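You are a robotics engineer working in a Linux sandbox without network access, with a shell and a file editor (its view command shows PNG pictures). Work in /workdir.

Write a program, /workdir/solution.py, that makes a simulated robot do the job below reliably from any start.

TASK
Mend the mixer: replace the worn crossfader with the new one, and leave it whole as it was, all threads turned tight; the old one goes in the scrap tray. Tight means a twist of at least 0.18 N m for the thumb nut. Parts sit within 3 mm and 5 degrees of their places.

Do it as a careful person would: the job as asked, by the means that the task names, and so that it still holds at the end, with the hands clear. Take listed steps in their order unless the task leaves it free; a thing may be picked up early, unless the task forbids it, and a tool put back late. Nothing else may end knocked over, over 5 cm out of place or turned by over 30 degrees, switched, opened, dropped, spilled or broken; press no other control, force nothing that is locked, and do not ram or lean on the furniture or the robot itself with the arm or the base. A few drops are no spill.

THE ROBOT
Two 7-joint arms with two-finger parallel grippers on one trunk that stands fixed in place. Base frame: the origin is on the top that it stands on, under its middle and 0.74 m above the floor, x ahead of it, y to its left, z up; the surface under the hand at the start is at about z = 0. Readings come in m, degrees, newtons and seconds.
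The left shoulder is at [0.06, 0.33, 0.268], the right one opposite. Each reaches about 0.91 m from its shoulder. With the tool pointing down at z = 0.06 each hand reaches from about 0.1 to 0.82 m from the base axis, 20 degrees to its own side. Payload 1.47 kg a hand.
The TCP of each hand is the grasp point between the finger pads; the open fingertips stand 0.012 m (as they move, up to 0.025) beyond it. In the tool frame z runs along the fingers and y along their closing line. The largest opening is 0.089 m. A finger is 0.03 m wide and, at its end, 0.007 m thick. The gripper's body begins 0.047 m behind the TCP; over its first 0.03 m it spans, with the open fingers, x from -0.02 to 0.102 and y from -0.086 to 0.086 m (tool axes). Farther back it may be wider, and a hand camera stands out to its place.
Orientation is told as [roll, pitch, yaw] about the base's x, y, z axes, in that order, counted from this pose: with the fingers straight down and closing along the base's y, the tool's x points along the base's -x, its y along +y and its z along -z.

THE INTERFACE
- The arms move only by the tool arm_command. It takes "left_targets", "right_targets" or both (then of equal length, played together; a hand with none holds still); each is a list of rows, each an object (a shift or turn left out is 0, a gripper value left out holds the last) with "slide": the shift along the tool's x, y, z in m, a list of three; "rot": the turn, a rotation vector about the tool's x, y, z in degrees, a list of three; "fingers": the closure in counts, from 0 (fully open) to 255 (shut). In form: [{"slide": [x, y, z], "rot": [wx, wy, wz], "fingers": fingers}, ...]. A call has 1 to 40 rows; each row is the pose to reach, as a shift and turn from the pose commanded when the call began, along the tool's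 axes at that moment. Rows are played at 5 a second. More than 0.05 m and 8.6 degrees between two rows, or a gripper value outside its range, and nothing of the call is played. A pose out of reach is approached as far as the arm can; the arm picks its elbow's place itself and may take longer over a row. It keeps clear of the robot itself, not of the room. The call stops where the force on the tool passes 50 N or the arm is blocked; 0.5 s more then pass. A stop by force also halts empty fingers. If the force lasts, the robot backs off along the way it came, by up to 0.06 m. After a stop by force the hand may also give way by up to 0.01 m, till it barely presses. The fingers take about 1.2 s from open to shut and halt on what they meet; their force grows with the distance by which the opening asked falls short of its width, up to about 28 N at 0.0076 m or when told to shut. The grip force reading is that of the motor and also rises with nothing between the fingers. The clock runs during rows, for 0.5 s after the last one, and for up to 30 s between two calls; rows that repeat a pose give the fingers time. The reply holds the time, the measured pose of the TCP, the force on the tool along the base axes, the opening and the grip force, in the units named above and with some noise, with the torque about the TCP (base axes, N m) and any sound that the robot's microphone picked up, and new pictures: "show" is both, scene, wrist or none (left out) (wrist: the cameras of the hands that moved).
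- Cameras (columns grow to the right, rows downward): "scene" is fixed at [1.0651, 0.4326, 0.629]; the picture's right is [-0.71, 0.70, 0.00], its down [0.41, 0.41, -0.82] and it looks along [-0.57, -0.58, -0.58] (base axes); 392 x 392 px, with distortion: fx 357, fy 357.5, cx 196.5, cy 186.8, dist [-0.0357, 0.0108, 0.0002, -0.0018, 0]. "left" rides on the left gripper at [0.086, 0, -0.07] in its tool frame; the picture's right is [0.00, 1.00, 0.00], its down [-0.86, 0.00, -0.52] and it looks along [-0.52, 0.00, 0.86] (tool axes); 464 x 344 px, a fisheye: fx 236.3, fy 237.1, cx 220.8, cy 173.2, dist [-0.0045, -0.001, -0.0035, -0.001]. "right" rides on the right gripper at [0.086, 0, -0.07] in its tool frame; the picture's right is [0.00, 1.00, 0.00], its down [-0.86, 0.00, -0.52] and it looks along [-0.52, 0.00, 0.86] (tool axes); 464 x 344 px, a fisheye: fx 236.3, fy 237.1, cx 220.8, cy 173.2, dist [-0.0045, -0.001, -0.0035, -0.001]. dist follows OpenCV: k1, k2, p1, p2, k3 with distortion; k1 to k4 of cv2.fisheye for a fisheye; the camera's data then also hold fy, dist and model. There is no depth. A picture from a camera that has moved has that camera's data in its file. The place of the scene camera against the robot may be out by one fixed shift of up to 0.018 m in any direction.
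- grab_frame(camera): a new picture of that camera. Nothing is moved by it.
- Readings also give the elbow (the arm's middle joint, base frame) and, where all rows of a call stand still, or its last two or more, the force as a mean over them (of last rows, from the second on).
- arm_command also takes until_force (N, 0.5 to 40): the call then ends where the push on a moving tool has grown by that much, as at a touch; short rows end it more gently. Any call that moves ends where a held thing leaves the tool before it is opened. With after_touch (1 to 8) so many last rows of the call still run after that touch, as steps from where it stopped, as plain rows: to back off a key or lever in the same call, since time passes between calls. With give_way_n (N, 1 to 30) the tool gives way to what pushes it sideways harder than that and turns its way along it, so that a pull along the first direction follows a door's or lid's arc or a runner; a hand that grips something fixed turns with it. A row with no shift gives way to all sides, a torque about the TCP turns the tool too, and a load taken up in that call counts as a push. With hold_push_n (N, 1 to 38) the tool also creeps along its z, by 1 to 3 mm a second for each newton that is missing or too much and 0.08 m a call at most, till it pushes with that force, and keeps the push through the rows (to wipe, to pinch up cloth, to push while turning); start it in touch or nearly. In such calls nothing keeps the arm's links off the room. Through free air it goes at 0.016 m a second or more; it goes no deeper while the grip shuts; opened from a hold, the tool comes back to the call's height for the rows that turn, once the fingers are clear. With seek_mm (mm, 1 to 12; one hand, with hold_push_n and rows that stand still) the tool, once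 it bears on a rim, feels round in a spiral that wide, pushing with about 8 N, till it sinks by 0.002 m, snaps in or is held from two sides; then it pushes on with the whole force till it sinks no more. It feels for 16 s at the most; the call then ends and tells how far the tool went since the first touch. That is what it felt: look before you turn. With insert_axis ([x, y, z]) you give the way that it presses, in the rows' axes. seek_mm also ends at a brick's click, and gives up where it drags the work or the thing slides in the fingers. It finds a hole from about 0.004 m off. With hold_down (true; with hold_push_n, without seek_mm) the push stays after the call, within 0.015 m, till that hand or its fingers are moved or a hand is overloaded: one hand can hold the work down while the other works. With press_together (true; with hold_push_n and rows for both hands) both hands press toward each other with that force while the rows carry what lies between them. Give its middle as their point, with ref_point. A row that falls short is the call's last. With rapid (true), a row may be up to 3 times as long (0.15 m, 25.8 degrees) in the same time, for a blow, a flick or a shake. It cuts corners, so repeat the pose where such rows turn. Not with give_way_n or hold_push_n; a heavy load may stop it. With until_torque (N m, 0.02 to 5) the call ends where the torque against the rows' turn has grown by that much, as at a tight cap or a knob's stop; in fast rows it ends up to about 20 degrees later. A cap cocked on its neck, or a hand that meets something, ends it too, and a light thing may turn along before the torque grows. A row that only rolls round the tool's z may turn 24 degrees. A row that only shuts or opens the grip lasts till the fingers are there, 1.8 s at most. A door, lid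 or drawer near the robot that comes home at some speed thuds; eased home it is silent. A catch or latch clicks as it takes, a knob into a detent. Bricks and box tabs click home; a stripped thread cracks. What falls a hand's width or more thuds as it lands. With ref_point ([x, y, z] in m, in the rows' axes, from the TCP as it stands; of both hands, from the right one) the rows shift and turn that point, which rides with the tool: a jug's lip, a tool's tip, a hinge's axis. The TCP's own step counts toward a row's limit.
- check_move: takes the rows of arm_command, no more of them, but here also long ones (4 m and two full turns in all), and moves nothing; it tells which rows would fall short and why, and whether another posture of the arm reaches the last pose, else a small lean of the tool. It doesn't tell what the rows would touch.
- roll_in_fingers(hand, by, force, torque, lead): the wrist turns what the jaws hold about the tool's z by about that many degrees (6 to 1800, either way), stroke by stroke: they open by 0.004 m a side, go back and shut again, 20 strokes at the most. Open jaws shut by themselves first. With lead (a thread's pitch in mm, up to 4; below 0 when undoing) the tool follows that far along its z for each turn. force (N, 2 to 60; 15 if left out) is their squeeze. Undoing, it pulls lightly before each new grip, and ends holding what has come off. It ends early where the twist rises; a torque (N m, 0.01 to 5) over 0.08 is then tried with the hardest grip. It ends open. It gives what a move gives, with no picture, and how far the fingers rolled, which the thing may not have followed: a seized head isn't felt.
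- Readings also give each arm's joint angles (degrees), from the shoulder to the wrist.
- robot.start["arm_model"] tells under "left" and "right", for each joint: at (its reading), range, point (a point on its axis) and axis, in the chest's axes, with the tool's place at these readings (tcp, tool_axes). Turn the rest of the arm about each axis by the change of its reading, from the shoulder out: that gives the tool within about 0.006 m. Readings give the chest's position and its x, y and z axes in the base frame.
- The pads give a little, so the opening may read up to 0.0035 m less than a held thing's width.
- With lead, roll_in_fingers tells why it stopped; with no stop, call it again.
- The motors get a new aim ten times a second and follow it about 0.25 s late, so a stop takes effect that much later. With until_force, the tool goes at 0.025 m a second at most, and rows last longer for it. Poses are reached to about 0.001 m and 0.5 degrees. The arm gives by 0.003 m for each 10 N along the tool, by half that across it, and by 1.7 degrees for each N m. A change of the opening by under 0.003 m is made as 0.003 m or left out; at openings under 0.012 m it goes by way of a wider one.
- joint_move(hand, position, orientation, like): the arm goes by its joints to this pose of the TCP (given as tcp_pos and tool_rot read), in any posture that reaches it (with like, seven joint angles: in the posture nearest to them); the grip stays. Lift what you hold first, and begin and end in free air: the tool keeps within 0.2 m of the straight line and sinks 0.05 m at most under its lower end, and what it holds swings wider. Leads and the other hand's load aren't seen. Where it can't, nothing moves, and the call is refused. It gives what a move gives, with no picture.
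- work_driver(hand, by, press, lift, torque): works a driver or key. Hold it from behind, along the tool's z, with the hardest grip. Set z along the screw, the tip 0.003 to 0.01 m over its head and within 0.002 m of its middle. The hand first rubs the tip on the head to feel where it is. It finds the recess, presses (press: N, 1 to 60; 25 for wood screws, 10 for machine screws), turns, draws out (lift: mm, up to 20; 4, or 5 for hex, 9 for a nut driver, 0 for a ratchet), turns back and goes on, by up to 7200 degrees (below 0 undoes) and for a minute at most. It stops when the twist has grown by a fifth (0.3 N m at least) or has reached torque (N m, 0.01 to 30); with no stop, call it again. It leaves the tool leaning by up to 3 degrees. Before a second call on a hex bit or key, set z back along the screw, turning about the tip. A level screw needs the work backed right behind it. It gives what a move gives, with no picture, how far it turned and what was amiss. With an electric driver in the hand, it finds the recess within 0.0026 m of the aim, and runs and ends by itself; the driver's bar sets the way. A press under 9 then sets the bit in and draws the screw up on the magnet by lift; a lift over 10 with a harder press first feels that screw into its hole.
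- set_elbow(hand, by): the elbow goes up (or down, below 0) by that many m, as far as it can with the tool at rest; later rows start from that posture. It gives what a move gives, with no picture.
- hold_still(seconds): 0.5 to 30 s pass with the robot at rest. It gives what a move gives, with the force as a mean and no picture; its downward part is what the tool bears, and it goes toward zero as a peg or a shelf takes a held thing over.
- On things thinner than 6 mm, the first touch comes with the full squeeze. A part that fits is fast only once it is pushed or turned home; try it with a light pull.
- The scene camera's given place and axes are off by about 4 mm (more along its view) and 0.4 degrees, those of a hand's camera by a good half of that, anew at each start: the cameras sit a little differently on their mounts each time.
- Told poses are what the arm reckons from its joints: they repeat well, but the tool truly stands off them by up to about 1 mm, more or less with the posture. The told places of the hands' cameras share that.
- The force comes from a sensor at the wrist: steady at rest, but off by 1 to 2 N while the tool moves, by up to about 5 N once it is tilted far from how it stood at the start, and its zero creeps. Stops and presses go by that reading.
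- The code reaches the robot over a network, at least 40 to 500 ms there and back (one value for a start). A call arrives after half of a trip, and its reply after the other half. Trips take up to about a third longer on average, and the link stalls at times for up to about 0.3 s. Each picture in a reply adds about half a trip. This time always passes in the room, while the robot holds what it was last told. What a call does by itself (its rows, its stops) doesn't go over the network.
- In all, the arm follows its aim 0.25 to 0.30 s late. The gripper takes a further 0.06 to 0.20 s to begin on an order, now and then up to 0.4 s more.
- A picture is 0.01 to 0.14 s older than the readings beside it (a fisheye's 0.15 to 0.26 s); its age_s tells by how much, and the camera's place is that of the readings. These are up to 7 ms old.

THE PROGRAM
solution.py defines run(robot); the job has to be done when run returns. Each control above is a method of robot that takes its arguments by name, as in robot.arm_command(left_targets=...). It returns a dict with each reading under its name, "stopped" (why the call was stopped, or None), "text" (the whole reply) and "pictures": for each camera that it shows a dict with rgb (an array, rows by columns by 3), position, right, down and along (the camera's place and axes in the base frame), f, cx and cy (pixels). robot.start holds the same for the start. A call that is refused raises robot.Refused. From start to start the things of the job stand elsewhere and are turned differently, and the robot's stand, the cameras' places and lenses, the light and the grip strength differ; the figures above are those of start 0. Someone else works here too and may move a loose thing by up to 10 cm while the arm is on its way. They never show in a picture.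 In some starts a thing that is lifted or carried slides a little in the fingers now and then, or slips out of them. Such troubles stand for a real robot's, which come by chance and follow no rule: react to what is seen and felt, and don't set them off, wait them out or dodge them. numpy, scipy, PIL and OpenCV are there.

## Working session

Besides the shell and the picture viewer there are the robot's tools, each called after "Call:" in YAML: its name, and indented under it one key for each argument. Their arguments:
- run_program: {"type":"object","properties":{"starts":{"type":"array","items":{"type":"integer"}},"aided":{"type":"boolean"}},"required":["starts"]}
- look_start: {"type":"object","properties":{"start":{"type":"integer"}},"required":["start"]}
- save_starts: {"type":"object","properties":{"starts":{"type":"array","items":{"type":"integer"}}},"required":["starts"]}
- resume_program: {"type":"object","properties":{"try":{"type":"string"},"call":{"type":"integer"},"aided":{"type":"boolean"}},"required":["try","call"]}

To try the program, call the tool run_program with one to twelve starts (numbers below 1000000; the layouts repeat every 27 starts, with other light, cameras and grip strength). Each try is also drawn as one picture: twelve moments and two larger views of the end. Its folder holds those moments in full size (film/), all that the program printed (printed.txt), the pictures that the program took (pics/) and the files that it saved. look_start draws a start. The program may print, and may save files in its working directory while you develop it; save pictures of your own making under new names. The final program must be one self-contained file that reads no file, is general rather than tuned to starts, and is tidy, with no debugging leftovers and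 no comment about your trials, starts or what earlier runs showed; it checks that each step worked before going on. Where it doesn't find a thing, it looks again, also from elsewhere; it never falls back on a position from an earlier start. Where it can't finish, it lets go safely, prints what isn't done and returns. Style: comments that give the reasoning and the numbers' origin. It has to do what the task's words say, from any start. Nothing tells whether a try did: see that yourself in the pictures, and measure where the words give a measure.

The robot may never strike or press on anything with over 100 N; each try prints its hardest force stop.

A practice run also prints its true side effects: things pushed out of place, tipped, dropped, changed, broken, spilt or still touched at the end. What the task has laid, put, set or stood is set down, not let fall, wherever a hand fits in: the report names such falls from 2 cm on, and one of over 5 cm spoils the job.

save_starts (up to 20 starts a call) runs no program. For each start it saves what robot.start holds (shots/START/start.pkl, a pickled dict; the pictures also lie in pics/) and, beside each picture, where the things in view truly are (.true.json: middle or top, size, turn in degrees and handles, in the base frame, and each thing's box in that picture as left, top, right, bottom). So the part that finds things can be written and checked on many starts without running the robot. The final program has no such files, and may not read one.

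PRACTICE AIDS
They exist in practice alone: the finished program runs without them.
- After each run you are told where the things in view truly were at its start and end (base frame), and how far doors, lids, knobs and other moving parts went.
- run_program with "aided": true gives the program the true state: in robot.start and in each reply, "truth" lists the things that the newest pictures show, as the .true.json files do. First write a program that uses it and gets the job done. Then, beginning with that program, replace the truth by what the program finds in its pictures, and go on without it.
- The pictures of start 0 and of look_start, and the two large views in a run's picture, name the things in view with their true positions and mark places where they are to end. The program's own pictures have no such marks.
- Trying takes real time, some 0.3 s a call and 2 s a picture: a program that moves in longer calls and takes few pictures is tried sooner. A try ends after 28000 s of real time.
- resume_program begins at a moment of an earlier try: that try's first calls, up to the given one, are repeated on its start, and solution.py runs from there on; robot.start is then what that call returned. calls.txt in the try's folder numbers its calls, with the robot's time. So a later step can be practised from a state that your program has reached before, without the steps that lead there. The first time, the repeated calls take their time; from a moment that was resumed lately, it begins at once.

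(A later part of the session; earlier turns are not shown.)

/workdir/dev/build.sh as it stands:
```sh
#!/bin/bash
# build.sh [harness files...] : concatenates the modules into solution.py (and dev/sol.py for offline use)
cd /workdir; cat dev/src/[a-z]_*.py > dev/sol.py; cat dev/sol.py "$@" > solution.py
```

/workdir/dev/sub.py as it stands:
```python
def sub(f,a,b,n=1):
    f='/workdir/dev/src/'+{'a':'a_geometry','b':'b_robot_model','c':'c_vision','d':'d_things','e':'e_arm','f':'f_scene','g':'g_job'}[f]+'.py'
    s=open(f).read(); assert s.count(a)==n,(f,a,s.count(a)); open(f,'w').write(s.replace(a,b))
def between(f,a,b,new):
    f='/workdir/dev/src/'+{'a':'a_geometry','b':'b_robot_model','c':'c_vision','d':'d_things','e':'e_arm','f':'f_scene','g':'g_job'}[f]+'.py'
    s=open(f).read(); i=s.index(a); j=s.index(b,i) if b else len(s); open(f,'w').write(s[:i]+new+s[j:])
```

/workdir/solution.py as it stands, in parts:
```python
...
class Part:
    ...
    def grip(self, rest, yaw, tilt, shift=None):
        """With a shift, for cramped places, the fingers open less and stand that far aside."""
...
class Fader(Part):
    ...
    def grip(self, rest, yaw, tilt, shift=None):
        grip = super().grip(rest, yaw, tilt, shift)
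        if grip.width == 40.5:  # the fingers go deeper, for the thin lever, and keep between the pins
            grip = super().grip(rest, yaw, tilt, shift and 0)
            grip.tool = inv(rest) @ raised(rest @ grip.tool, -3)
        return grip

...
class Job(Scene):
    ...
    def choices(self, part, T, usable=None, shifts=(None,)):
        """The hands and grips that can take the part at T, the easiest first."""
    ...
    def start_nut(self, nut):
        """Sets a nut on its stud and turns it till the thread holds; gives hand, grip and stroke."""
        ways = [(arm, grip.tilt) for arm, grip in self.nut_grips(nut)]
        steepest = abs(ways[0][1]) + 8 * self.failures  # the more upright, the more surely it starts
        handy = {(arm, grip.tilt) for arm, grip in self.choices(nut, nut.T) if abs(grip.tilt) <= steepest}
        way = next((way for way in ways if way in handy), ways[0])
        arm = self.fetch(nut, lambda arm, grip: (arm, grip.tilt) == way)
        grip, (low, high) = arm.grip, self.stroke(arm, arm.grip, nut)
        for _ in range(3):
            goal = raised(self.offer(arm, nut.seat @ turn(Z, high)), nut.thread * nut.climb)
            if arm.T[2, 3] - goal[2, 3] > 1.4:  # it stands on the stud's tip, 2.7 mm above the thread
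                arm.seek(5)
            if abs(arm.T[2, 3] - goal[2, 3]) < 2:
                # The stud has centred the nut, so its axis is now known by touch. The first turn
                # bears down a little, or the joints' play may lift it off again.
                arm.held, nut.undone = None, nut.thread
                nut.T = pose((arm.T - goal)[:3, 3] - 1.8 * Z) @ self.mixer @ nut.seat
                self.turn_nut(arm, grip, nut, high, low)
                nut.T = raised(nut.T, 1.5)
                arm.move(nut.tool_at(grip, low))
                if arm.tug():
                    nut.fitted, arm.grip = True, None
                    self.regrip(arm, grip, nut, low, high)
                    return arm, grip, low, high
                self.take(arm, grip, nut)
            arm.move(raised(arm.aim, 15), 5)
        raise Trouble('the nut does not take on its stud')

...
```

View /workdir/v/a.png

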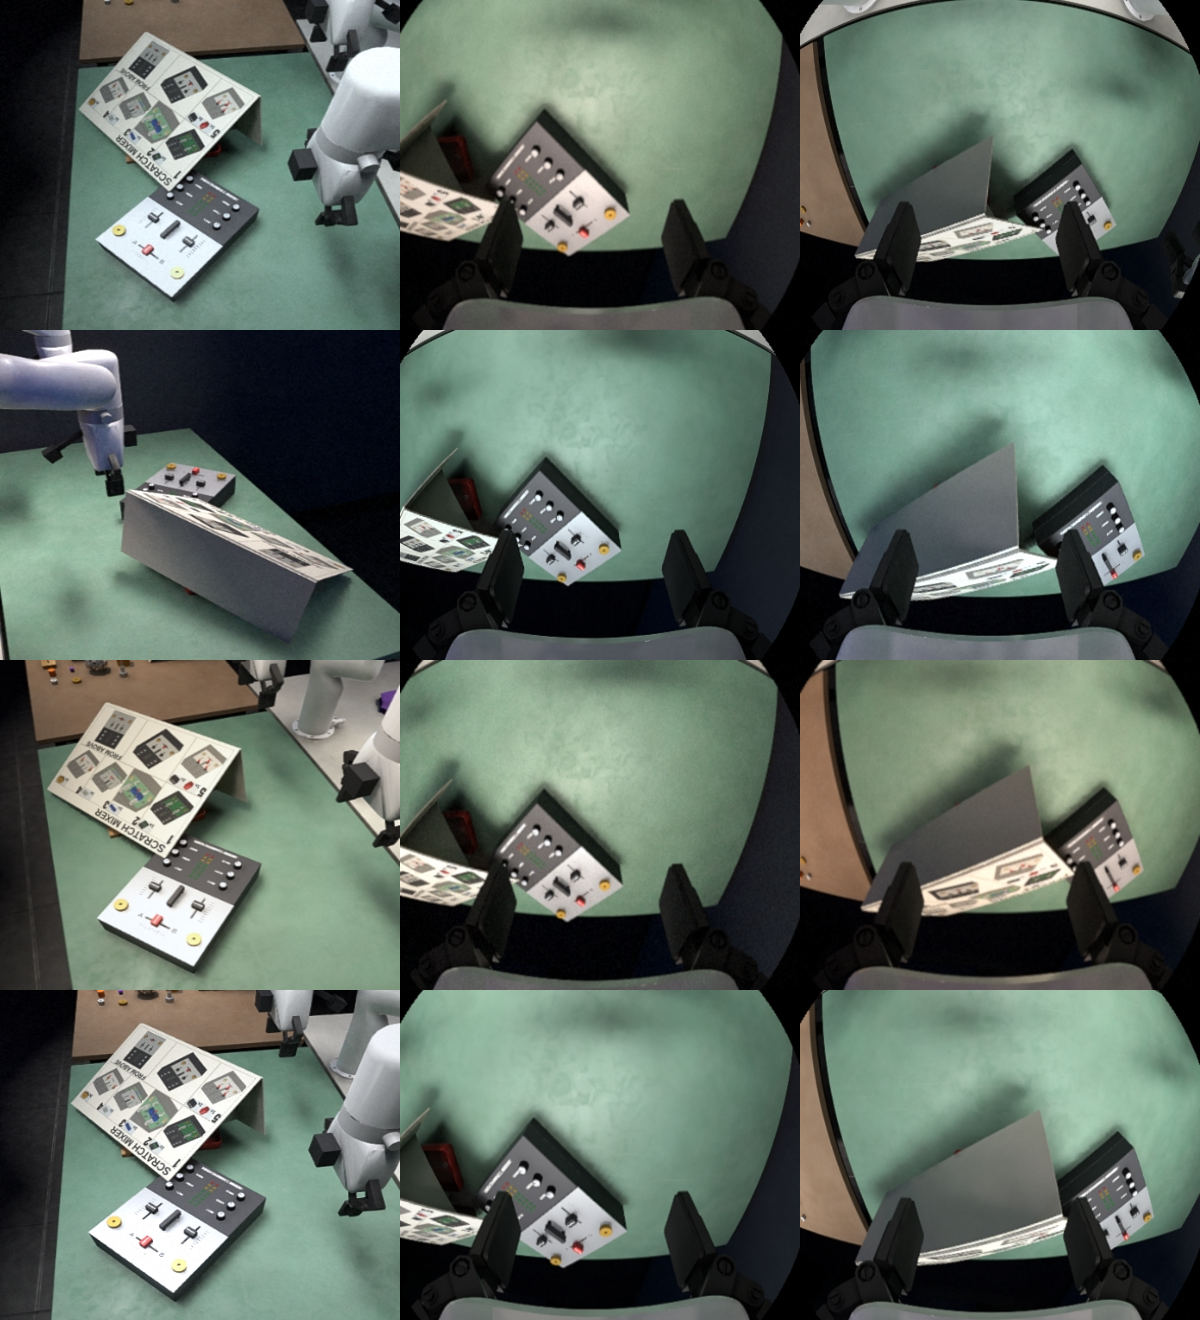

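```bash
cd /workdir && cat > /tmp/e.py <<'EOF'
import sys; sys.path.insert(0,'/workdir/dev')
from sub import *
sub('g', '''        handy = {(arm, grip.tilt) for arm, grip in self.choices(nut, nut.T) if abs(grip.tilt) <= steepest}
        way = next((way for way in ways if way in handy), ways[0])
''', '''        handy = {(arm, grip.tilt) for arm, grip in self.choices(nut, nut.T)}
        way = next((way for way in ways if way in handy and abs(way[1]) <= steepest), ways[0])
''')
EOF
python3 /tmp/e.py && dev/build.sh && awk 'length>105' solution.py | wc -l; python3 -m pyflakes solution.py 2>&1 | head; sed -n 1,60p solution.py; grep -n -i -E "harness|truth|open\(|pickle|debug|start [0-9]" solution.py; cp -r dev/src dev/bak/src044; cp solution.py dev/bak/final_b.py
```

```text
0
python3.13: No module named pyflakes
"""Replace the worn crossfader of the scratch mixer.

The order is the leaflet's: caps, thumb nuts and plate come off, the worn fader goes
into the scrap tray, the new one goes in, then plate, nuts and caps go back on.

Every thing is looked at just before it is handled, and every grasp and path is checked
against a model of the scene made of boxes. Fits are found by touch. A step that goes
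wrong raises Trouble and is begun again from what the cameras then show.

Lengths are mm, angles degrees, forces N, torques N m. A pose is a 4 x 4 matrix.
"""
from contextlib import suppress
from functools import cached_property, lru_cache
from itertools import chain, islice, product

import cv2
import numpy as np
from scipy.spatial import KDTree
from scipy.spatial.transform import Rotation


class Trouble(Exception):
    """A step did not go as meant; it may be tried again."""


class GiveUp(Exception):
    """The job cannot be finished."""


# ------------------------------------------------------------------------ geometry

X, Y, Z = np.eye(3)
norm = np.linalg.norm


def unit(v):
    return v / np.maximum(norm(v, axis=-1, keepdims=True), 1e-9)


def pose(place=(0, 0, 0), axes=np.eye(3)):
    T = np.eye(4)
    T[:3, :3], T[:3, 3] = axes, place
    return T


def turn(axis, degrees=1.0):
    return pose(axes=cv2.Rodrigues(np.radians(degrees * np.asarray(axis, float)))[0])


def at(x, y, z=0, yaw=0):
    return pose((x, y, z)) @ turn(Z, yaw)


def inv(T):
    return pose(-T[:3, :3].T @ T[:3, 3], T[:3, :3].T)


def apply(T, points):
    return np.asarray(points) @ T[:3, :3].T + T[:3, 3]
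```

```bash
cd /workdir && cat dev/src/e_arm.py; sed -n 286,336p dev/src/g_job.py
```

```text
# -------------------------------------------------------------------------- one arm

SHUT = 0
ROW_TURN, ROW_ROLL = 8.3, 23.5  # just under what one row may turn, and roll about the fingers


class Slipped(Trouble):
    """What the hand held is gone."""


def line(A, B, step, twist=None):
    """Poses from A (left out) to B, a row apart. twist picks the way round the tool's z."""
    axis = np.cross(A[:3, 2], B[:3, 2])
    swing = unit(axis) * angle(A[:3, 2], B[:3, 2])
    roll = yaw_of(inv(turn(swing) @ A) @ B)
    if twist is not None:
        roll += 360 * round((twist - roll) / 360)
    n = int(max(apart(A, B) / step, np.hypot(roll, norm(swing)) / ROW_TURN)) + 1
    return [pose(A[:3, 3] + (B[:3, 3] - A[:3, 3]) * f, (turn(swing, f) @ A @ turn(Z, roll * f))[:3, :3])
            for f in np.arange(1, n + 1) / n]


def sweep_yaws(start, end, step):
    """A row may roll far only if it does nothing else, so the yaws begin at the start."""
    return np.linspace(start, end, int(abs(end - start) / step) + 2)


class Arm:
    """An arm's last readings, the pose it was last told, and what it holds."""

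    def __init__(self, robot, side):
        self.robot, self.side, self.sign = robot, side, 1 if side == 'left' else -1
        self.heard = ''
        self.read(robot.start)
        self.tare()
        self.aim = self.T
        self.unreachable = []
        self.held = self.grip = None
        self.mount, self.calibrated, self.pressing = np.eye(4), False, False

    def read(self, reply):
        def reading(name):
            return np.array(reply[f'{self.side}_{name}'], float)

        axes = Rotation.from_euler('xyz', reading('tool_rot'), degrees=True).as_matrix()
        self.T = pose(1000 * reading('tcp_pos'), axes) @ DOWN
        self.force, self.torque = reading('wrist_force'), reading('ft_torque')
        self.width, self.elbow = 1000 * float(reading('gripper_width')), 1000 * reading('elbow')
        self.joints = reading('joint angles')
        self.heard += str(reply.get('heard') or '')

    def tare(self):
        """To be called in free air: the sensor's zero creeps, and changes with the tool's tilt."""
        self.zero_force, self.zero_torque, self.heard = self.force, self.torque, ''

    @property
    def load(self):
        return self.force - self.zero_force

    def twist(self, point):
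        """The torque about the upright through a point, which a tilted tool's TCP lies beside."""
        return (self.torque - self.zero_torque + np.cross(self.T[:3, 3] - point, self.load) / 1000)[2]

    def posture(self, T):
        return Posture(self.side, T)

    def reaches(self, T, slack=0):
        return self.posture(T).possible(slack) and not any(
            apart(T, U) < 70 and norm(rotvec(inv(T) @ U)) < 40 for U in self.unreachable)

    def rows(self, steps):
        """Rows for tool poses; a number among them asks for that opening of the fingers."""
        rows, shift, spin = [], np.zeros(3), np.zeros(3)
        for step in steps:
            row = {}
            if np.ndim(step):
                step = inv(self.aim) @ step
                shift, before, spin = step[:3, 3], spin, rotvec(step)
                if norm(spin - before) > 180:  # carry on past half a turn
                    spin = spin - 360 * unit(spin)
            else:
                row['fingers'] = round(255 * (1 - step / OPEN))
            rows.append({'slide': (shift / 1000).tolist(), 'rot': spin.tolist(), **row})
        return rows

    def spaced(self, steps):
        """The steps, with poses put in wherever one would be more than a row from the last."""
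        last = self.aim
        for step in steps:
            if np.ndim(step):
                spin = rotvec(inv(last) @ step)
                rolls = apart(last, step) < 1.9 and norm(spin[:2]) < 2 and norm(spin) < 24
                yield from [step] if rolls else line(last, step, 45)
                last = step
            else:
                yield step

    def play(self, steps, **options):
        """Runs the steps and tells whether they were stopped or fell far short."""
        steps = list(self.spaced(steps))
        for first in range(0, len(steps), 40):
            part = steps[first:first + 40]
            reply = self.robot.arm_command(**{f'{self.side}_targets': self.rows(part)}, **options)
            self.read(reply)
            self.aim = ([self.aim] + [step for step in part if np.ndim(step)])[-1]
            # Rows count from the pose last told, which the robot changes when it stops or
            # yields. Where nothing bends the arm, that pose is the one it stands at.
            short = apart(self.aim, self.T) * (norm(self.force) < 4)
            if reply['stopped'] or short > 3:
                self.aim = self.T
            if self.held:
                self.held.T = self.T @ inv(self.grip.tool)
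                if self.width < self.grip.width - 5:
                    raise Slipped(f'the {self.held.name} slipped from the fingers')
            if reply['stopped'] or short > 15:
                return True
        return False

    def move(self, T, step=20, **options):
        return self.play(line(self.aim, T, step), **options)

    def settle(self, T):
        """Moves to T and takes up what the joints' play leaves over."""
        self.move(T)
        if apart(self.T, T) > 0.7:
            self.aim = self.T
            self.move(T)

    def lower(self, T, beyond, force):
        """Feels down to T and a little beyond; gives the touch's height above T, or None."""
        self.tare()
        near = raised(T, min(4, self.aim[2, 3] - T[2, 3]))
        path = line(self.aim, near, 5) + line(near, raised(T, -beyond), 2)
        return self.T[2, 3] - T[2, 3] if self.play(path, until_force=force) else None

    def bear(self, force):
        """Pushes straight down with that force (pulls, below 0), or until something gives.

        The arm bends like a spring of 1.2 to 3.3 N a millimetre, and in doing so also pushes
        sideways, which would cock a part in its seat. Both are corrected step by step.
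        """
        start = self.T
        for _ in range(14):
            excess = self.load - force * Z
            sags = force < 0 and apart(self.T, self.aim) > 19  # the shoulder can lift no more
            if norm(excess) < 2.5 or apart(self.T, start) > 8 or sags:
                return
            self.move(pose(np.clip(excess * (0.2, 0.2, 0.4), -5, 5)) @ self.aim, 3)

    def draw(self, force):
        """Pulls straight up with that force and tells whether the held part came free.

        At full reach the shoulder gives out at 19 N; then a jerk adds the arm's inertia.
        """
        start = self.T
        self.bear(-force)
        if self.load[2] > 4 - force:
            for jerk in (22, 27, 32):
                if self.load[2] < -6:
                    self.move(start, 10)
                    self.play([raised(start, jerk)] * 2)
        return self.load[2] > -6 and self.T[2, 3] > start[2, 3] + 3

    def seek(self, force):
        """Feels round for the hole and presses straight down, however the tool is tilted."""
        self.play([self.aim] * 5, hold_push_n=force, seek_mm=4, insert_axis=(-self.aim[2, :3]).tolist())
        self.bear(0)
        self.aim = self.T

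    def tug(self):
        """Pulls lightly and tells whether the held part stays: 4 mm of give are 4 to 6 N."""
        before = self.force[2]
        for _ in range(2):
            self.play([raised(self.aim, 4)] * 2)
            if not 1.5 < before - self.force[2] < 4.5:  # else it is in doubt, and pulls further
                break
        return before - self.force[2] >= 4.5

    def let_go(self, back=30):
        opening = self.grip.opening if self.grip else min(self.width + 14, OPEN)
        self.held = self.grip = None
        self.play([opening])
        clear = backed(self.T, back)
        for _ in range(3):
            if apart(self.T, clear) > 4:
                self.move(clear, 12)

    def lift_elbow(self):
        """The elbow drifts outward as the hand moves; the planning takes it to be up."""
        by = self.posture(self.T).elbow[2] - self.elbow[2]
        if by > 6:
            self.read(self.robot.set_elbow(hand=self.side, by=by / 1000))

    def unwind(self, beyond):
        """Sets the shoulder straight, if its first joint is that far off. For free air only.

        While the upper arm stands upright, the first and third joints turn against each
        other; once one of them is near its stop, the arm has lost some of its reach.
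        """
        x, y, _ = self.posture(self.T).wrist - SHOULDER[self.side]
        facing = -self.sign * np.degrees(np.arctan2(y, x))
        if abs(self.joints[0] - facing) > beyond:
            angles = Rotation.from_matrix((self.aim @ DOWN)[:3, :3]).as_euler('xyz', degrees=True)
            with suppress(self.robot.Refused):
                self.read(self.robot.joint_move(
                    hand=self.side, position=(self.aim[:3, 3] / 1000).tolist(),
                    orientation=angles.tolist(), like=[float(facing), 0, 0, *self.joints[3:].tolist()]))

    def follow(self, path, wall):
        """Plays a long way in pieces and tells whether it was stopped.

        The elbow drifts by up to 25 mm a row, so the nearer the wall, the shorter the pieces.
        """
        while path:
            self.lift_elbow()
            count = int(np.clip((wall - abs(self.elbow[1]) - 125) / 25, 2, 10))
            if self.play(path[:count]):
                return True
            path = path[count:]
        self.lift_elbow()
        return False

    def shape(self):
        body = Posture(self.side, self.T).shape(self.width, self.elbow)
        return body + self.held.shape.moved(self.held.T) if self.held else body
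        T, take = plan
        self.use(giver)
        self.travel(giver, T @ giver.grip.tool)
        giver.settle(T @ giver.grip.tool)
        self.travel(taker, backed(T @ take.tool, 70), take.opening)
        grip = self.grasp(taker, take, part)
        giver.held = giver.grip = None
        self.take(taker, grip, part)
        giver.play([min(giver.width + 14, OPEN)])
        giver.move(backed(giver.aim, 70))
        taker.play([taker.aim])
        self.retire(giver)
        return taker

    def braces(self, helper, part):
        """Tool poses that press a shut hand on the mixer against a pull on the part, best first."""
        spots = [(x, y, PANEL) for x in (-85, -28, 0, 28, 85) for y in (25, 55, 85, 120)]
        if self.plate.fitted:
            spots += [(x, y, DECK) for x in (-85, 85) for y in (-55, -10)]
            spots += [(x, -120, DECK) for x in (-40, 40)]
        sides, options = [(100, X), (100, -X), (135, Y), (135, -Y)], []
        for spot in spots:
            # The push that keeps a mixer of 20 N from tipping over any side under a pull of 25 N.
            push = max((25 * (d - part.seat[:3, 3] @ n) - 20 * d) / (d - spot @ n) for d, n in sides)
            point = apply(self.mixer, spot)
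            facing = np.degrees(np.arctan2(*(SHOULDER[helper.side] - point)[1::-1]))
            for lean, side, roll in product((20, 35, 50, 65), range(-60, 61, 20), (0, 90, 270)):
                axes = turn(Z, facing + side) @ turn(Y, lean) @ turn(Z, roll) @ DOWN
                corner = Z * (np.abs(axes[2, :2]) @ (15, 7))  # the tips touch with a corner
                T = backed(pose(point + corner) @ axes, tip_length(0))
                # An arm that is all but folded would swing its elbow down to get there.
                if push < 45 and helper.reaches(T) and helper.posture(T).stretch > FOLDED + 40:
                    options.append((helper.posture(T).effort() + 3 * push, T))
        obstacles = self.obstacles()
        return [T for _, T in sorted(options, key=lambda option: option[0])
                if helper.posture(raised(T, 5)).shape(0).gap(obstacles) > 4
                and helper.reaches(raised(T, 30), slack=7)]

    def plan_pull(self, part):
        """The hand and grip for a pull, and the other hand's brace: the mixer is too light for it."""
        choices, braces = list(islice(self.choices(part, part.T), 16)), {}
        if not choices:
            raise GiveUp(f'no hand can get at the {part.name}')
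        for arm, grip in choices if part is not self.plate else ():
            helper, goal = self.other(arm), part.T @ grip.tool
            busy = union(arm.posture(T).shape(grip.opening)
                         for T in (goal, backed(goal, 34), raised(goal, 45)))
            if helper not in braces:
                braces[helper] = [(T, helper.posture(T).shape(0)) for T in self.braces(helper, part)]
            clear = [T for T, body in braces[helper] if body.gap(busy) > 14]
            if clear:
```

Call:
run_program:
  starts: [224,225,226,227,228,229,230,231,232,233,234,235]

```text
start 224: the program ran to its end; ended at 974 s after 493 calls; force stops 0; side effects: none; picture: runs/045_start224/film.png
truly, at the start (base frame, m): scratch mixer middle [0.595, 0.133, 0.045], turned 126.0 degrees; fader plate middle [0.646, 0.169, 0.085], turned 126.0 degrees; new crossfader middle [0.802, -0.258, 0.009], turned -64.0 degrees; thumb nut middle [0.714, 0.124, 0.082], turned 126.0 degrees; thumb nut middle [0.626, 0.248, 0.082], turned 126.0 degrees; channel fader cap middle [0.643, 0.11, 0.086], turned 126.0 degrees; channel fader cap middle [0.59, 0.185, 0.086], turned 126.0 degrees; crossfader cap middle [0.668, 0.185, 0.086], turned 126.0 degrees; scrap top [0.55, -0.21, 0.004], turned 90.0 degrees; leaflet middle [0.294, -0.008, 0.133], turned 89.0 degrees; scrap tray middle [0.55, -0.21, 0.015], turned 90.0 degrees
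truly, at the end (base frame, m): scratch mixer middle [0.592, 0.134, 0.045], turned 126.0 degrees; fader plate middle [0.642, 0.171, 0.085], turned 126.0 degrees; new crossfader middle [0.665, 0.187, 0.063], turned 126.0 degrees; thumb nut middle [0.712, 0.127, 0.082], turned 115.0 degrees; thumb nut middle [0.622, 0.25, 0.082], turned 126.0 degrees; channel fader cap middle [0.641, 0.112, 0.086], turned 127.0 degrees; channel fader cap middle [0.586, 0.186, 0.086], turned 126.0 degrees; crossfader cap middle [0.665, 0.187, 0.086], turned 127.0 degrees; worn crossfader middle [0.533, -0.215, 0.013], turned 89.0 degrees; scrap top [0.55, -0.21, 0.004], turned 90.0 degrees
The crossfader is replaced.

start 225: the program ran to its end; ended at 1416 s after 619 calls; force stops 0; side effects: none; picture: runs/045_start225/film.png
truly, at the start (base frame, m): scratch mixer middle [0.648, 0.122, 0.045], turned 87.0 degrees; fader plate middle [0.71, 0.119, 0.085], turned 87.0 degrees; new crossfader middle [0.712, -0.045, 0.009], turned 147.0 degrees; thumb nut middle [0.736, 0.041, 0.082], turned 87.0 degrees; thumb nut middle [0.744, 0.193, 0.082], turned 87.0 degrees; channel fader cap middle [0.672, 0.075, 0.086], turned 87.0 degrees; channel fader cap middle [0.676, 0.167, 0.086], turned 87.0 degrees; crossfader cap middle [0.738, 0.117, 0.086], turned 87.0 degrees; scrap top [0.586, -0.167, 0.004], turned 84.0 degrees; leaflet middle [0.273, 0.018, 0.133], turned 90.0 degrees; scrap tray middle [0.586, -0.167, 0.015], turned 84.0 degrees
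truly, at the end (base frame, m): scratch mixer middle [0.648, 0.122, 0.045], turned 87.0 degrees; fader plate middle [0.709, 0.119, 0.085], turned 87.0 degrees; new crossfader middle [0.738, 0.117, 0.063], turned 87.0 degrees; thumb nut middle [0.736, 0.041, 0.082], turned -134.0 degrees; thumb nut middle [0.744, 0.193, 0.082], turned 97.0 degrees; channel fader cap middle [0.65, 0.529, 0.009], turned 87.0 degrees; channel fader cap middle [0.795, 0.238, 0.009], turned 132.0 degrees; crossfader cap middle [0.67, 0.47, 0.009], turned 104.0 degrees; worn crossfader middle [0.585, -0.167, 0.028], turned 84.0 degrees; scrap top [0.586, -0.167, 0.004], turned 83.0 degrees
Trying again: the crossfader cap slipped from the fingers
Trying again: the channel fader cap slipped from the fingers
Trying again: no hand can get at the channel fader cap
Trying again: no hand can get at the channel fader cap
Trying again: no hand can get at the channel fader cap
Trying again: no hand can get at the channel fader cap
Trying again: no hand can get at the channel fader cap
Stopped: no hand can get at the channel fader cap. Not done: put a channel fader cap back; put a channel fader cap back; put a crossfader cap back

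start 226: the program ran to its end; ended at 1447 s after 681 calls; force stops 0; side effects: none; picture: runs/045_start226/film.png
truly, at the start (base frame, m): scratch mixer middle [0.63, -0.087, 0.045], turned 75.0 degrees; fader plate middle [0.69, -0.104, 0.085], turned 75.0 degrees; new crossfader middle [0.78, -0.324, 0.009], turned -116.0 degrees; thumb nut middle [0.698, -0.185, 0.082], turned 75.0 degrees; thumb nut middle [0.739, -0.039, 0.082], turned 75.0 degrees; channel fader cap middle [0.643, -0.138, 0.086], turned 75.0 degrees; channel fader cap middle [0.667, -0.05, 0.086], turned 75.0 degrees; crossfader cap middle [0.717, -0.111, 0.086], turned 75.0 degrees; scrap top [0.55, -0.31, 0.004], turned 90.0 degrees; leaflet middle [0.3, -0.024, 0.133], turned 93.0 degrees; scrap tray middle [0.55, -0.31, 0.015], turned 90.0 degrees
truly, at the end (base frame, m): scratch mixer middle [0.629, -0.088, 0.045], turned 74.0 degrees; fader plate middle [0.688, -0.104, 0.085], turned 74.0 degrees; new crossfader middle [0.715, -0.113, 0.063], turned 74.0 degrees; thumb nut middle [0.696, -0.186, 0.082], turned 38.0 degrees; thumb nut middle [0.738, -0.04, 0.082], turned -173.0 degrees; channel fader cap middle [0.641, -0.139, 0.086], turned 74.0 degrees; channel fader cap middle [0.667, -0.051, 0.086], turned 74.0 degrees; crossfader cap middle [0.715, -0.113, 0.086], turned 74.0 degrees; worn crossfader middle [0.544, -0.312, 0.028], turned 88.0 degrees; scrap top [0.542, -0.315, 0.004], turned 90.0 degrees; scrap tray middle [0.542, -0.315, 0.015], turned 90.0 degrees
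Trying again: the fader plate slipped from the fingers
Trying again: the channel fader cap slipped from the fingers
The crossfader is replaced.

start 227: the program ran to its end; ended at 1060 s after 518 calls; force stops 0; side effects: none; picture: runs/045_start227/film.png
truly, at the start (base frame, m): scratch mixer middle [0.609, 0.136, 0.045], turned 57.0 degrees; fader plate middle [0.661, 0.103, 0.085], turned 57.0 degrees; new crossfader middle [0.724, -0.145, 0.013], turned -114.0 degrees; thumb nut middle [0.646, 0.023, 0.082], turned 57.0 degrees; thumb nut middle [0.728, 0.151, 0.082], turned 57.0 degrees; channel fader cap middle [0.606, 0.084, 0.086], turned 57.0 degrees; channel fader cap middle [0.656, 0.161, 0.086], turned 57.0 degrees; crossfader cap middle [0.685, 0.088, 0.086], turned 57.0 degrees; scrap top [0.55, -0.21, 0.004], turned 90.0 degrees; leaflet middle [0.295, -0.074, 0.133], turned 84.0 degrees; scrap tray middle [0.55, -0.21, 0.015], turned 90.0 degrees
truly, at the end (base frame, m): scratch mixer middle [0.609, 0.137, 0.045], turned 57.0 degrees; fader plate middle [0.661, 0.103, 0.085], turned 58.0 degrees; new crossfader middle [0.685, 0.088, 0.063], turned 57.0 degrees; thumb nut middle [0.645, 0.023, 0.082], turned -18.0 degrees; thumb nut middle [0.727, 0.151, 0.082], turned -164.0 degrees; channel fader cap middle [0.606, 0.084, 0.086], turned 57.0 degrees; channel fader cap middle [0.656, 0.161, 0.086], turned 58.0 degrees; crossfader cap middle [0.685, 0.088, 0.086], turned 58.0 degrees; worn crossfader middle [0.525, -0.21, 0.013], turned -92.0 degrees; scrap top [0.55, -0.21, 0.004], turned 90.0 degrees
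Trying again: the scrap tray is not to be made out
The crossfader is replaced.

start 228: the program ran to its end; ended at 1104 s after 519 calls; force stops 0; side effects: none; picture: runs/045_start228/film.png
truly, at the start (base frame, m): scratch mixer middle [0.586, 0.098, 0.045], turned 67.0 degrees; fader plate middle [0.643, 0.074, 0.085], turned 67.0 degrees; new crossfader middle [0.78, -0.136, 0.009], turned 30.0 degrees; thumb nut middle [0.642, -0.008, 0.082], turned 67.0 degrees; thumb nut middle [0.7, 0.133, 0.082], turned 67.0 degrees; channel fader cap middle [0.592, 0.045, 0.086], turned 67.0 degrees; channel fader cap middle [0.627, 0.13, 0.086], turned 67.0 degrees; crossfader cap middle [0.669, 0.063, 0.086], turned 67.0 degrees; scrap top [0.55, -0.21, 0.004], turned 90.0 degrees; leaflet middle [0.304, -0.035, 0.133], turned 89.0 degrees; scrap tray middle [0.55, -0.21, 0.015], turned 90.0 degrees
truly, at the end (base frame, m): scratch mixer middle [0.586, 0.098, 0.045], turned 67.0 degrees; fader plate middle [0.643, 0.075, 0.085], turned 67.0 degrees; new crossfader middle [0.669, 0.063, 0.063], turned 67.0 degrees; thumb nut middle [0.642, -0.008, 0.082], turned 103.0 degrees; thumb nut middle [0.7, 0.133, 0.082], turned 8.0 degrees; channel fader cap middle [0.592, 0.045, 0.086], turned 68.0 degrees; channel fader cap middle [0.628, 0.13, 0.086], turned 68.0 degrees; crossfader cap middle [0.669, 0.063, 0.086], turned 67.0 degrees; worn crossfader middle [0.538, -0.215, 0.013], turned 93.0 degrees; scrap top [0.55, -0.21, 0.004], turned 90.0 degrees
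The crossfader is replaced.

start 229: the program ran to its end; ended at 1000 s after 481 calls; force stops 0; side effects: none; picture: runs/045_start229/film.png
truly, at the start (base frame, m): scratch mixer middle [0.568, 0.185, 0.045], turned 59.0 degrees; fader plate middle [0.621, 0.154, 0.085], turned 59.0 degrees; new crossfader middle [0.776, -0.206, 0.009], turned 122.0 degrees; thumb nut middle [0.608, 0.073, 0.082], turned 59.0 degrees; thumb nut middle [0.685, 0.204, 0.082], turned 59.0 degrees; channel fader cap middle [0.566, 0.133, 0.086], turned 59.0 degrees; channel fader cap middle [0.613, 0.212, 0.086], turned 59.0 degrees; crossfader cap middle [0.645, 0.139, 0.086], turned 59.0 degrees; scrap top [0.566, -0.117, 0.004], turned 102.0 degrees; leaflet middle [0.28, -0.024, 0.133], turned 90.0 degrees; scrap tray middle [0.566, -0.117, 0.015], turned 102.0 degrees
truly, at the end (base frame, m): scratch mixer middle [0.567, 0.185, 0.045], turned 59.0 degrees; fader plate middle [0.62, 0.154, 0.085], turned 59.0 degrees; new crossfader middle [0.644, 0.139, 0.063], turned 59.0 degrees; thumb nut middle [0.607, 0.073, 0.082], turned -166.0 degrees; thumb nut middle [0.685, 0.203, 0.082], turned 63.0 degrees; channel fader cap middle [0.566, 0.133, 0.086], turned 59.0 degrees; channel fader cap middle [0.613, 0.211, 0.086], turned 59.0 degrees; crossfader cap middle [0.644, 0.139, 0.086], turned 59.0 degrees; worn crossfader middle [0.567, -0.116, 0.028], turned -76.0 degrees; scrap top [0.566, -0.117, 0.004], turned 102.0 degrees
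The crossfader is replaced.

start 230: the program ran to its end; ended at 1248 s after 587 calls; force stops 0; side effects: none; picture: runs/045_start230/film.png
truly, at the start (base frame, m): scratch mixer middle [0.553, 0.207, 0.045], turned 144.0 degrees; fader plate middle [0.59, 0.257, 0.085], turned 144.0 degrees; new crossfader middle [0.607, -0.276, 0.009], turned 113.0 degrees; thumb nut middle [0.669, 0.236, 0.082], turned 144.0 degrees; thumb nut middle [0.547, 0.326, 0.082], turned 144.0 degrees; channel fader cap middle [0.606, 0.201, 0.086], turned 144.0 degrees; channel fader cap middle [0.532, 0.255, 0.086], turned 144.0 degrees; crossfader cap middle [0.607, 0.279, 0.086], turned 144.0 degrees; scrap top [0.551, -0.115, 0.004], turned -46.0 degrees; leaflet middle [0.272, -0.02, 0.133], turned 88.0 degrees; scrap tray middle [0.551, -0.115, 0.015], turned -46.0 degrees; packing block middle [0.7, -0.19, 0.007], turned 90.0 degrees
truly, at the end (base frame, m): scratch mixer middle [0.552, 0.208, 0.045], turned 144.0 degrees; fader plate middle [0.589, 0.258, 0.085], turned 144.0 degrees; new crossfader middle [0.605, 0.281, 0.063], turned 144.0 degrees; thumb nut middle [0.668, 0.238, 0.082], turned 113.0 degrees; thumb nut middle [0.545, 0.327, 0.082], turned 135.0 degrees; channel fader cap middle [0.605, 0.202, 0.086], turned 145.0 degrees; channel fader cap middle [0.53, 0.256, 0.086], turned 145.0 degrees; crossfader cap middle [0.605, 0.281, 0.086], turned 144.0 degrees; worn crossfader middle [0.553, -0.118, 0.028], turned 136.0 degrees; scrap top [0.551, -0.115, 0.004], turned -46.0 degrees
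Trying again: the channel fader cap slipped from the fingers
Trying again: the fingers did not close on the channel fader cap
Trying again: the thumb nut slipped from the fingers
The crossfader is replaced.

start 231: the program ran to its end; ended at 1119 s after 509 calls; force stops 0; side effects: none; picture: runs/045_start231/film.png
truly, at the start (base frame, m): scratch mixer middle [0.598, 0.094, 0.045], turned 73.0 degrees; fader plate middle [0.657, 0.076, 0.085], turned 73.0 degrees; new crossfader middle [0.797, -0.139, 0.009], turned -12.0 degrees; thumb nut middle [0.664, -0.005, 0.082], turned 73.0 degrees; thumb nut middle [0.708, 0.14, 0.082], turned 73.0 degrees; channel fader cap middle [0.61, 0.043, 0.086], turned 73.0 degrees; channel fader cap middle [0.637, 0.131, 0.086], turned 73.0 degrees; crossfader cap middle [0.684, 0.068, 0.086], turned 73.0 degrees; scrap top [0.55, -0.21, 0.004], turned 90.0 degrees; leaflet middle [0.297, 0.121, 0.133], turned 94.0 degrees; scrap tray middle [0.55, -0.21, 0.015], turned 90.0 degrees; packing block middle [0.7, -0.19, 0.007], turned 90.0 degrees
truly, at the end (base frame, m): scratch mixer middle [0.598, 0.094, 0.045], turned 73.0 degrees; fader plate middle [0.657, 0.076, 0.085], turned 72.0 degrees; new crossfader middle [0.684, 0.068, 0.063], turned 73.0 degrees; thumb nut middle [0.663, -0.006, 0.082], turned 83.0 degrees; thumb nut middle [0.708, 0.139, 0.082], turned -143.0 degrees; channel fader cap middle [0.609, 0.043, 0.086], turned 73.0 degrees; channel fader cap middle [0.637, 0.13, 0.086], turned 72.0 degrees; crossfader cap middle [0.684, 0.067, 0.086], turned 73.0 degrees; worn crossfader middle [0.536, -0.212, 0.013], turned 92.0 degrees; scrap top [0.55, -0.21, 0.004],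 turned 90.0 degrees
The crossfader is replaced.

start 232: the program ran to its end; ended at 1044 s after 474 calls; force stops 0; side effects: none; picture: runs/045_start232/film.png
truly, at the start (base frame, m): scratch mixer middle [0.576, 0.169, 0.045], turned 38.0 degrees; fader plate middle [0.614, 0.121, 0.085], turned 38.0 degrees; new crossfader middle [0.712, -0.086, 0.009], turned -17.0 degrees; thumb nut middle [0.573, 0.05, 0.082], turned 38.0 degrees; thumb nut middle [0.692, 0.144, 0.082], turned 38.0 degrees; channel fader cap middle [0.556, 0.12, 0.086], turned 38.0 degrees; channel fader cap middle [0.628, 0.178, 0.086], turned 38.0 degrees; crossfader cap middle [0.632, 0.099, 0.086], turned 38.0 degrees; scrap top [0.55, -0.21, 0.004], turned 90.0 degrees; leaflet middle [0.261, 0.05, 0.133], turned 88.0 degrees; scrap tray middle [0.55, -0.21, 0.015], turned 90.0 degrees
truly, at the end (base frame, m): scratch mixer middle [0.575, 0.17, 0.045], turned 38.0 degrees; fader plate middle [0.613, 0.121, 0.085], turned 38.0 degrees; new crossfader middle [0.63, 0.099, 0.063], turned 38.0 degrees; thumb nut middle [0.572, 0.05, 0.082], turned 46.0 degrees; thumb nut middle [0.691, 0.144, 0.082], turned 32.0 degrees; channel fader cap middle [0.555, 0.121, 0.086], turned 38.0 degrees; channel fader cap middle [0.627, 0.177, 0.086], turned 38.0 degrees; crossfader cap middle [0.63, 0.099, 0.086], turned 38.0 degrees; worn crossfader middle [0.535, -0.213, 0.013], turned -88.0 degrees; scrap top [0.55, -0.21, 0.004], turned 90.0 degrees
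The crossfader is replaced.

start 233: the program ran to its end; ended at 64 s after 24 calls; force stops 0; side effects: none; picture: runs/045_start233/film.png
truly, at the start (base frame, m): scratch mixer middle [0.616, 0.195, 0.045], turned 133.0 degrees; fader plate middle [0.661, 0.237, 0.085], turned 133.0 degrees; thumb nut middle [0.735, 0.201, 0.082], turned 133.0 degrees; thumb nut middle [0.632, 0.313, 0.082], turned 133.0 degrees; channel fader cap middle [0.666, 0.179, 0.086], turned 133.0 degrees; channel fader cap middle [0.604, 0.246, 0.086], turned 133.0 degrees; crossfader cap middle [0.682, 0.256, 0.086], turned 133.0 degrees; scrap top [0.55, -0.11, 0.004], turned 90.0 degrees; leaflet middle [0.63, -0.144, 0.115], turned -59.0 degrees; scrap tray middle [0.55, -0.11, 0.015], turned 90.0 degrees
truly, at the end (base frame, m): scratch mixer middle [0.616, 0.195, 0.045], turned 133.0 degrees; fader plate middle [0.661, 0.237, 0.085], turned 133.0 degrees; thumb nut middle [0.735, 0.201, 0.082], turned 133.0 degrees; thumb nut middle [0.632, 0.313, 0.082], turned 133.0 degrees; channel fader cap middle [0.666, 0.179, 0.086], turned 133.0 degrees; channel fader cap middle [0.604, 0.246, 0.086], turned 133.0 degrees; crossfader cap middle [0.682, 0.256, 0.086], turned 133.0 degrees; leaflet middle [0.63, -0.144, 0.115], turned -59.0 degrees
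Stopped: the mixer, the tray and the new crossfader were not all to be seen. Not done: take off a crossfader cap; take off a channel fader cap; take off a channel fader cap; take off a thumb nut; take off a thumb nut; take off the plate; put the worn crossfader in the tray; fit the new crossfader; put the plate back; tighten a thumb nut; tighten a thumb nut; put a channel fader cap back; put a channel fader cap back; put a crossfader cap back

start 234: the program ran to its end; ended at 474 s after 205 calls; force stops 0; side effects: none; picture: runs/045_start234/film.png
truly, at the start (base frame, m): scratch mixer middle [0.575, 0.179, 0.045], turned 80.0 degrees; fader plate middle [0.636, 0.168, 0.085], turned 80.0 degrees; new crossfader middle [0.522, -0.006, 0.009], turned -113.0 degrees; thumb nut middle [0.652, 0.088, 0.082], turned 80.0 degrees; thumb nut middle [0.679, 0.237, 0.082], turned 80.0 degrees; channel fader cap middle [0.592, 0.129, 0.086], turned 80.0 degrees; channel fader cap middle [0.609, 0.22, 0.086], turned 80.0 degrees; crossfader cap middle [0.664, 0.163, 0.086], turned 80.0 degrees; scrap top [0.576, -0.173, 0.004], turned -86.0 degrees; leaflet middle [0.275, 0.033, 0.133], turned 90.0 degrees; scrap tray middle [0.576, -0.173, 0.015], turned -86.0 degrees; packing block middle [0.7, -0.19, 0.007], turned 90.0 degrees
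truly, at the end (base frame, m): scratch mixer middle [0.575, 0.179, 0.045], turned 80.0 degrees; fader plate middle [0.636, 0.168, 0.085], turned 80.0 degrees; new crossfader middle [0.522, -0.006, 0.009], turned -113.0 degrees; thumb nut middle [0.652, 0.088, 0.082], turned 80.0 degrees; thumb nut middle [0.679, 0.237, 0.082], turned 80.0 degrees; channel fader cap middle [0.609, 0.22, 0.086], turned 80.0 degrees; crossfader cap middle [0.651, 0.52, 0.009], turned 79.0 degrees; worn crossfader middle [0.664, 0.163, 0.063], turned 80.0 degrees; scrap top [0.576, -0.173, 0.004], turned -86.0 degrees
Trying again: the channel fader cap slipped from the fingers
Trying again: the fingers did not close on the channel fader cap
Trying again: the fingers did not close on the channel fader cap
Trying again: no hand can get at the channel fader cap
Trying again: no hand can get at the channel fader cap
Trying again: no hand can get at the channel fader cap
Stopped: no hand can get at the channel fader cap. Not done: take off a channel fader cap; take off a channel fader cap; take off a thumb nut; take off a thumb nut; take off the plate; put the worn crossfader in the tray; fit the new crossfader; put the plate back; tighten a thumb nut; tighten a thumb nut; put a channel fader cap back; put a channel fader cap back; put a crossfader cap back

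start 235: the program ran to its end; ended at 1667 s after 820 calls; force stops 0; side effects: none; picture: runs/045_start235/film.png
truly, at the start (base frame, m): scratch mixer middle [0.617, -0.023, 0.045], turned 134.0 degrees; fader plate middle [0.661, 0.021, 0.085], turned 134.0 degrees; new crossfader middle [0.715, -0.402, 0.009], turned -16.0 degrees; thumb nut middle [0.736, -0.013, 0.082], turned 134.0 degrees; thumb nut middle [0.63, 0.096, 0.082], turned 134.0 degrees; channel fader cap middle [0.668, -0.037, 0.086], turned 134.0 degrees; channel fader cap middle [0.604, 0.029, 0.086], turned 134.0 degrees; crossfader cap middle [0.681, 0.04, 0.086], turned 134.0 degrees; scrap top [0.55, -0.31, 0.004], turned 90.0 degrees; leaflet middle [0.284, -0.006, 0.133], turned 88.0 degrees; scrap tray middle [0.55, -0.31, 0.015], turned 90.0 degrees
truly, at the end (base frame, m): scratch mixer middle [0.617, -0.025, 0.045], turned 133.0 degrees; fader plate middle [0.662, 0.018, 0.085], turned 133.0 degrees; new crossfader middle [0.682, 0.037, 0.063], turned 133.0 degrees; thumb nut middle [0.736, -0.017, 0.082], turned 0.0 degrees; thumb nut middle [0.631, 0.094, 0.082], turned 116.0 degrees; channel fader cap middle [0.667, -0.04, 0.086], turned 134.0 degrees; channel fader cap middle [0.604, 0.026, 0.086], turned 133.0 degrees; crossfader cap middle [0.682, 0.037, 0.086], turned 134.0 degrees; worn crossfader middle [0.543, -0.315, 0.013], turned -89.0 degrees; scrap top [0.55, -0.31, 0.004], turned 90.0 degrees; scrap tray middle [0.55, -0.31, 0.015], turned 90.0 degrees
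The crossfader is replaced.
```

```bash
cd /workdir; ls runs/045_start225/pics | grep png | tail -14 | tr '\n' ' '; echo; ls runs/045_start234/pics | grep png | tr '\n' ' '; echo; sed -n '100,205p' runs/045_start234/calls.txt | cut -c1-200 | head -20; ls runs/045_start234
```

```text
628_left.png 630_left.png 632_left.png 637_left.png 639_right.png 640_scene.png 645_left.png 648_left.png 650_left.png 655_left.png 659_left.png 664_left.png 671_left.png 676_left.png 
000_left.png 000_right.png 000_scene.png 011_left.png 014_right.png 015_scene.png 021_left.png 023_left.png 026_left.png 034_right.png 038_right.png 042_right.png 052_left.png 085_left.png 111_left.png 134_left.png 155_left.png 157_left.png 159_left.png 163_left.png 173_left.png 177_left.png 189_left.png 193_left.png 196_left.png 201_left.png 204_left.png 214_right.png 217_right.png 221_right.png 223_right.png 226_right.png 228_right.png 237_right.png 241_right.png 
100 209.8 s arm_command
101 211.8 s arm_command
102 212.9 s arm_command
103 214.1 s arm_command
104 215.2 s arm_command
105 216.4 s arm_command
106 216.8 s grab_frame
107 218.2 s arm_command
108 220.5 s arm_command
109 222.2 s arm_command
110 223.3 s arm_command
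111 224.6 s arm_command
112 225.9 s arm_command
113 228.0 s arm_command
114 230.2 s arm_command
115 234.2 s arm_command
116 236.5 s arm_command
117 238.3 s arm_command
118 239.8 s arm_command
119 242.7 s arm_command
calls.txt
film
film.png
pics
printed.txt
solution.py
```

View /workdir/runs/045_start234/film.png

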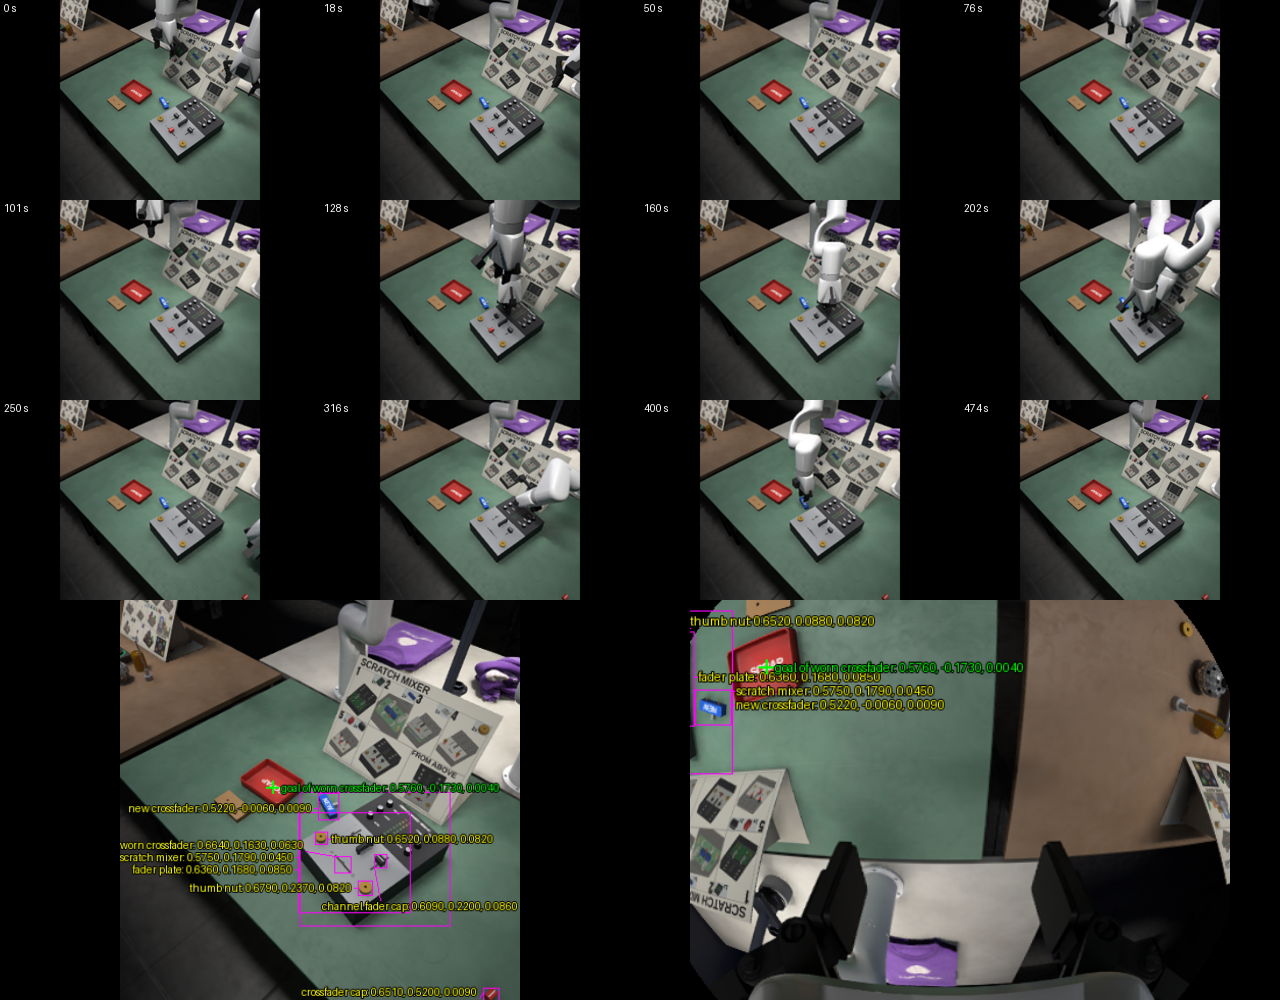

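```bash
cd /workdir && cat > dev/sheet.py <<'EOF'
import sys,cv2,numpy as np,glob,os
run=sys.argv[1]; lo,hi=int(sys.argv[2]),int(sys.argv[3]); cols=int(sys.argv[4]) if len(sys.argv)>4 else 3
fs=[f for f in sorted(glob.glob(f'/workdir/runs/{run}/pics/*.png')) if lo<=int(os.path.basename(f).split('_')[0])<=hi]
ims=[]
for f in fs:
    im=cv2.resize(cv2.imread(f),(464,344)); im=(255*(im/255.)**.75).astype(np.uint8)
    cv2.putText(im,os.path.basename(f)[:-4],(4,14),0,.5,(0,255,255),1); ims.append(im)
while len(ims)%cols: ims.append(np.zeros_like(ims[0]))
cv2.imwrite('/workdir/v/a.png',np.vstack([np.hstack(ims[i:i+cols]) for i in range(0,len(ims),cols)]))
EOF
python3 dev/sheet.py 045_start234 134 214; cp v/a.png v/b.png; python3 dev/sheet.py 045_start225 620 676
```

```text
(no output)
```

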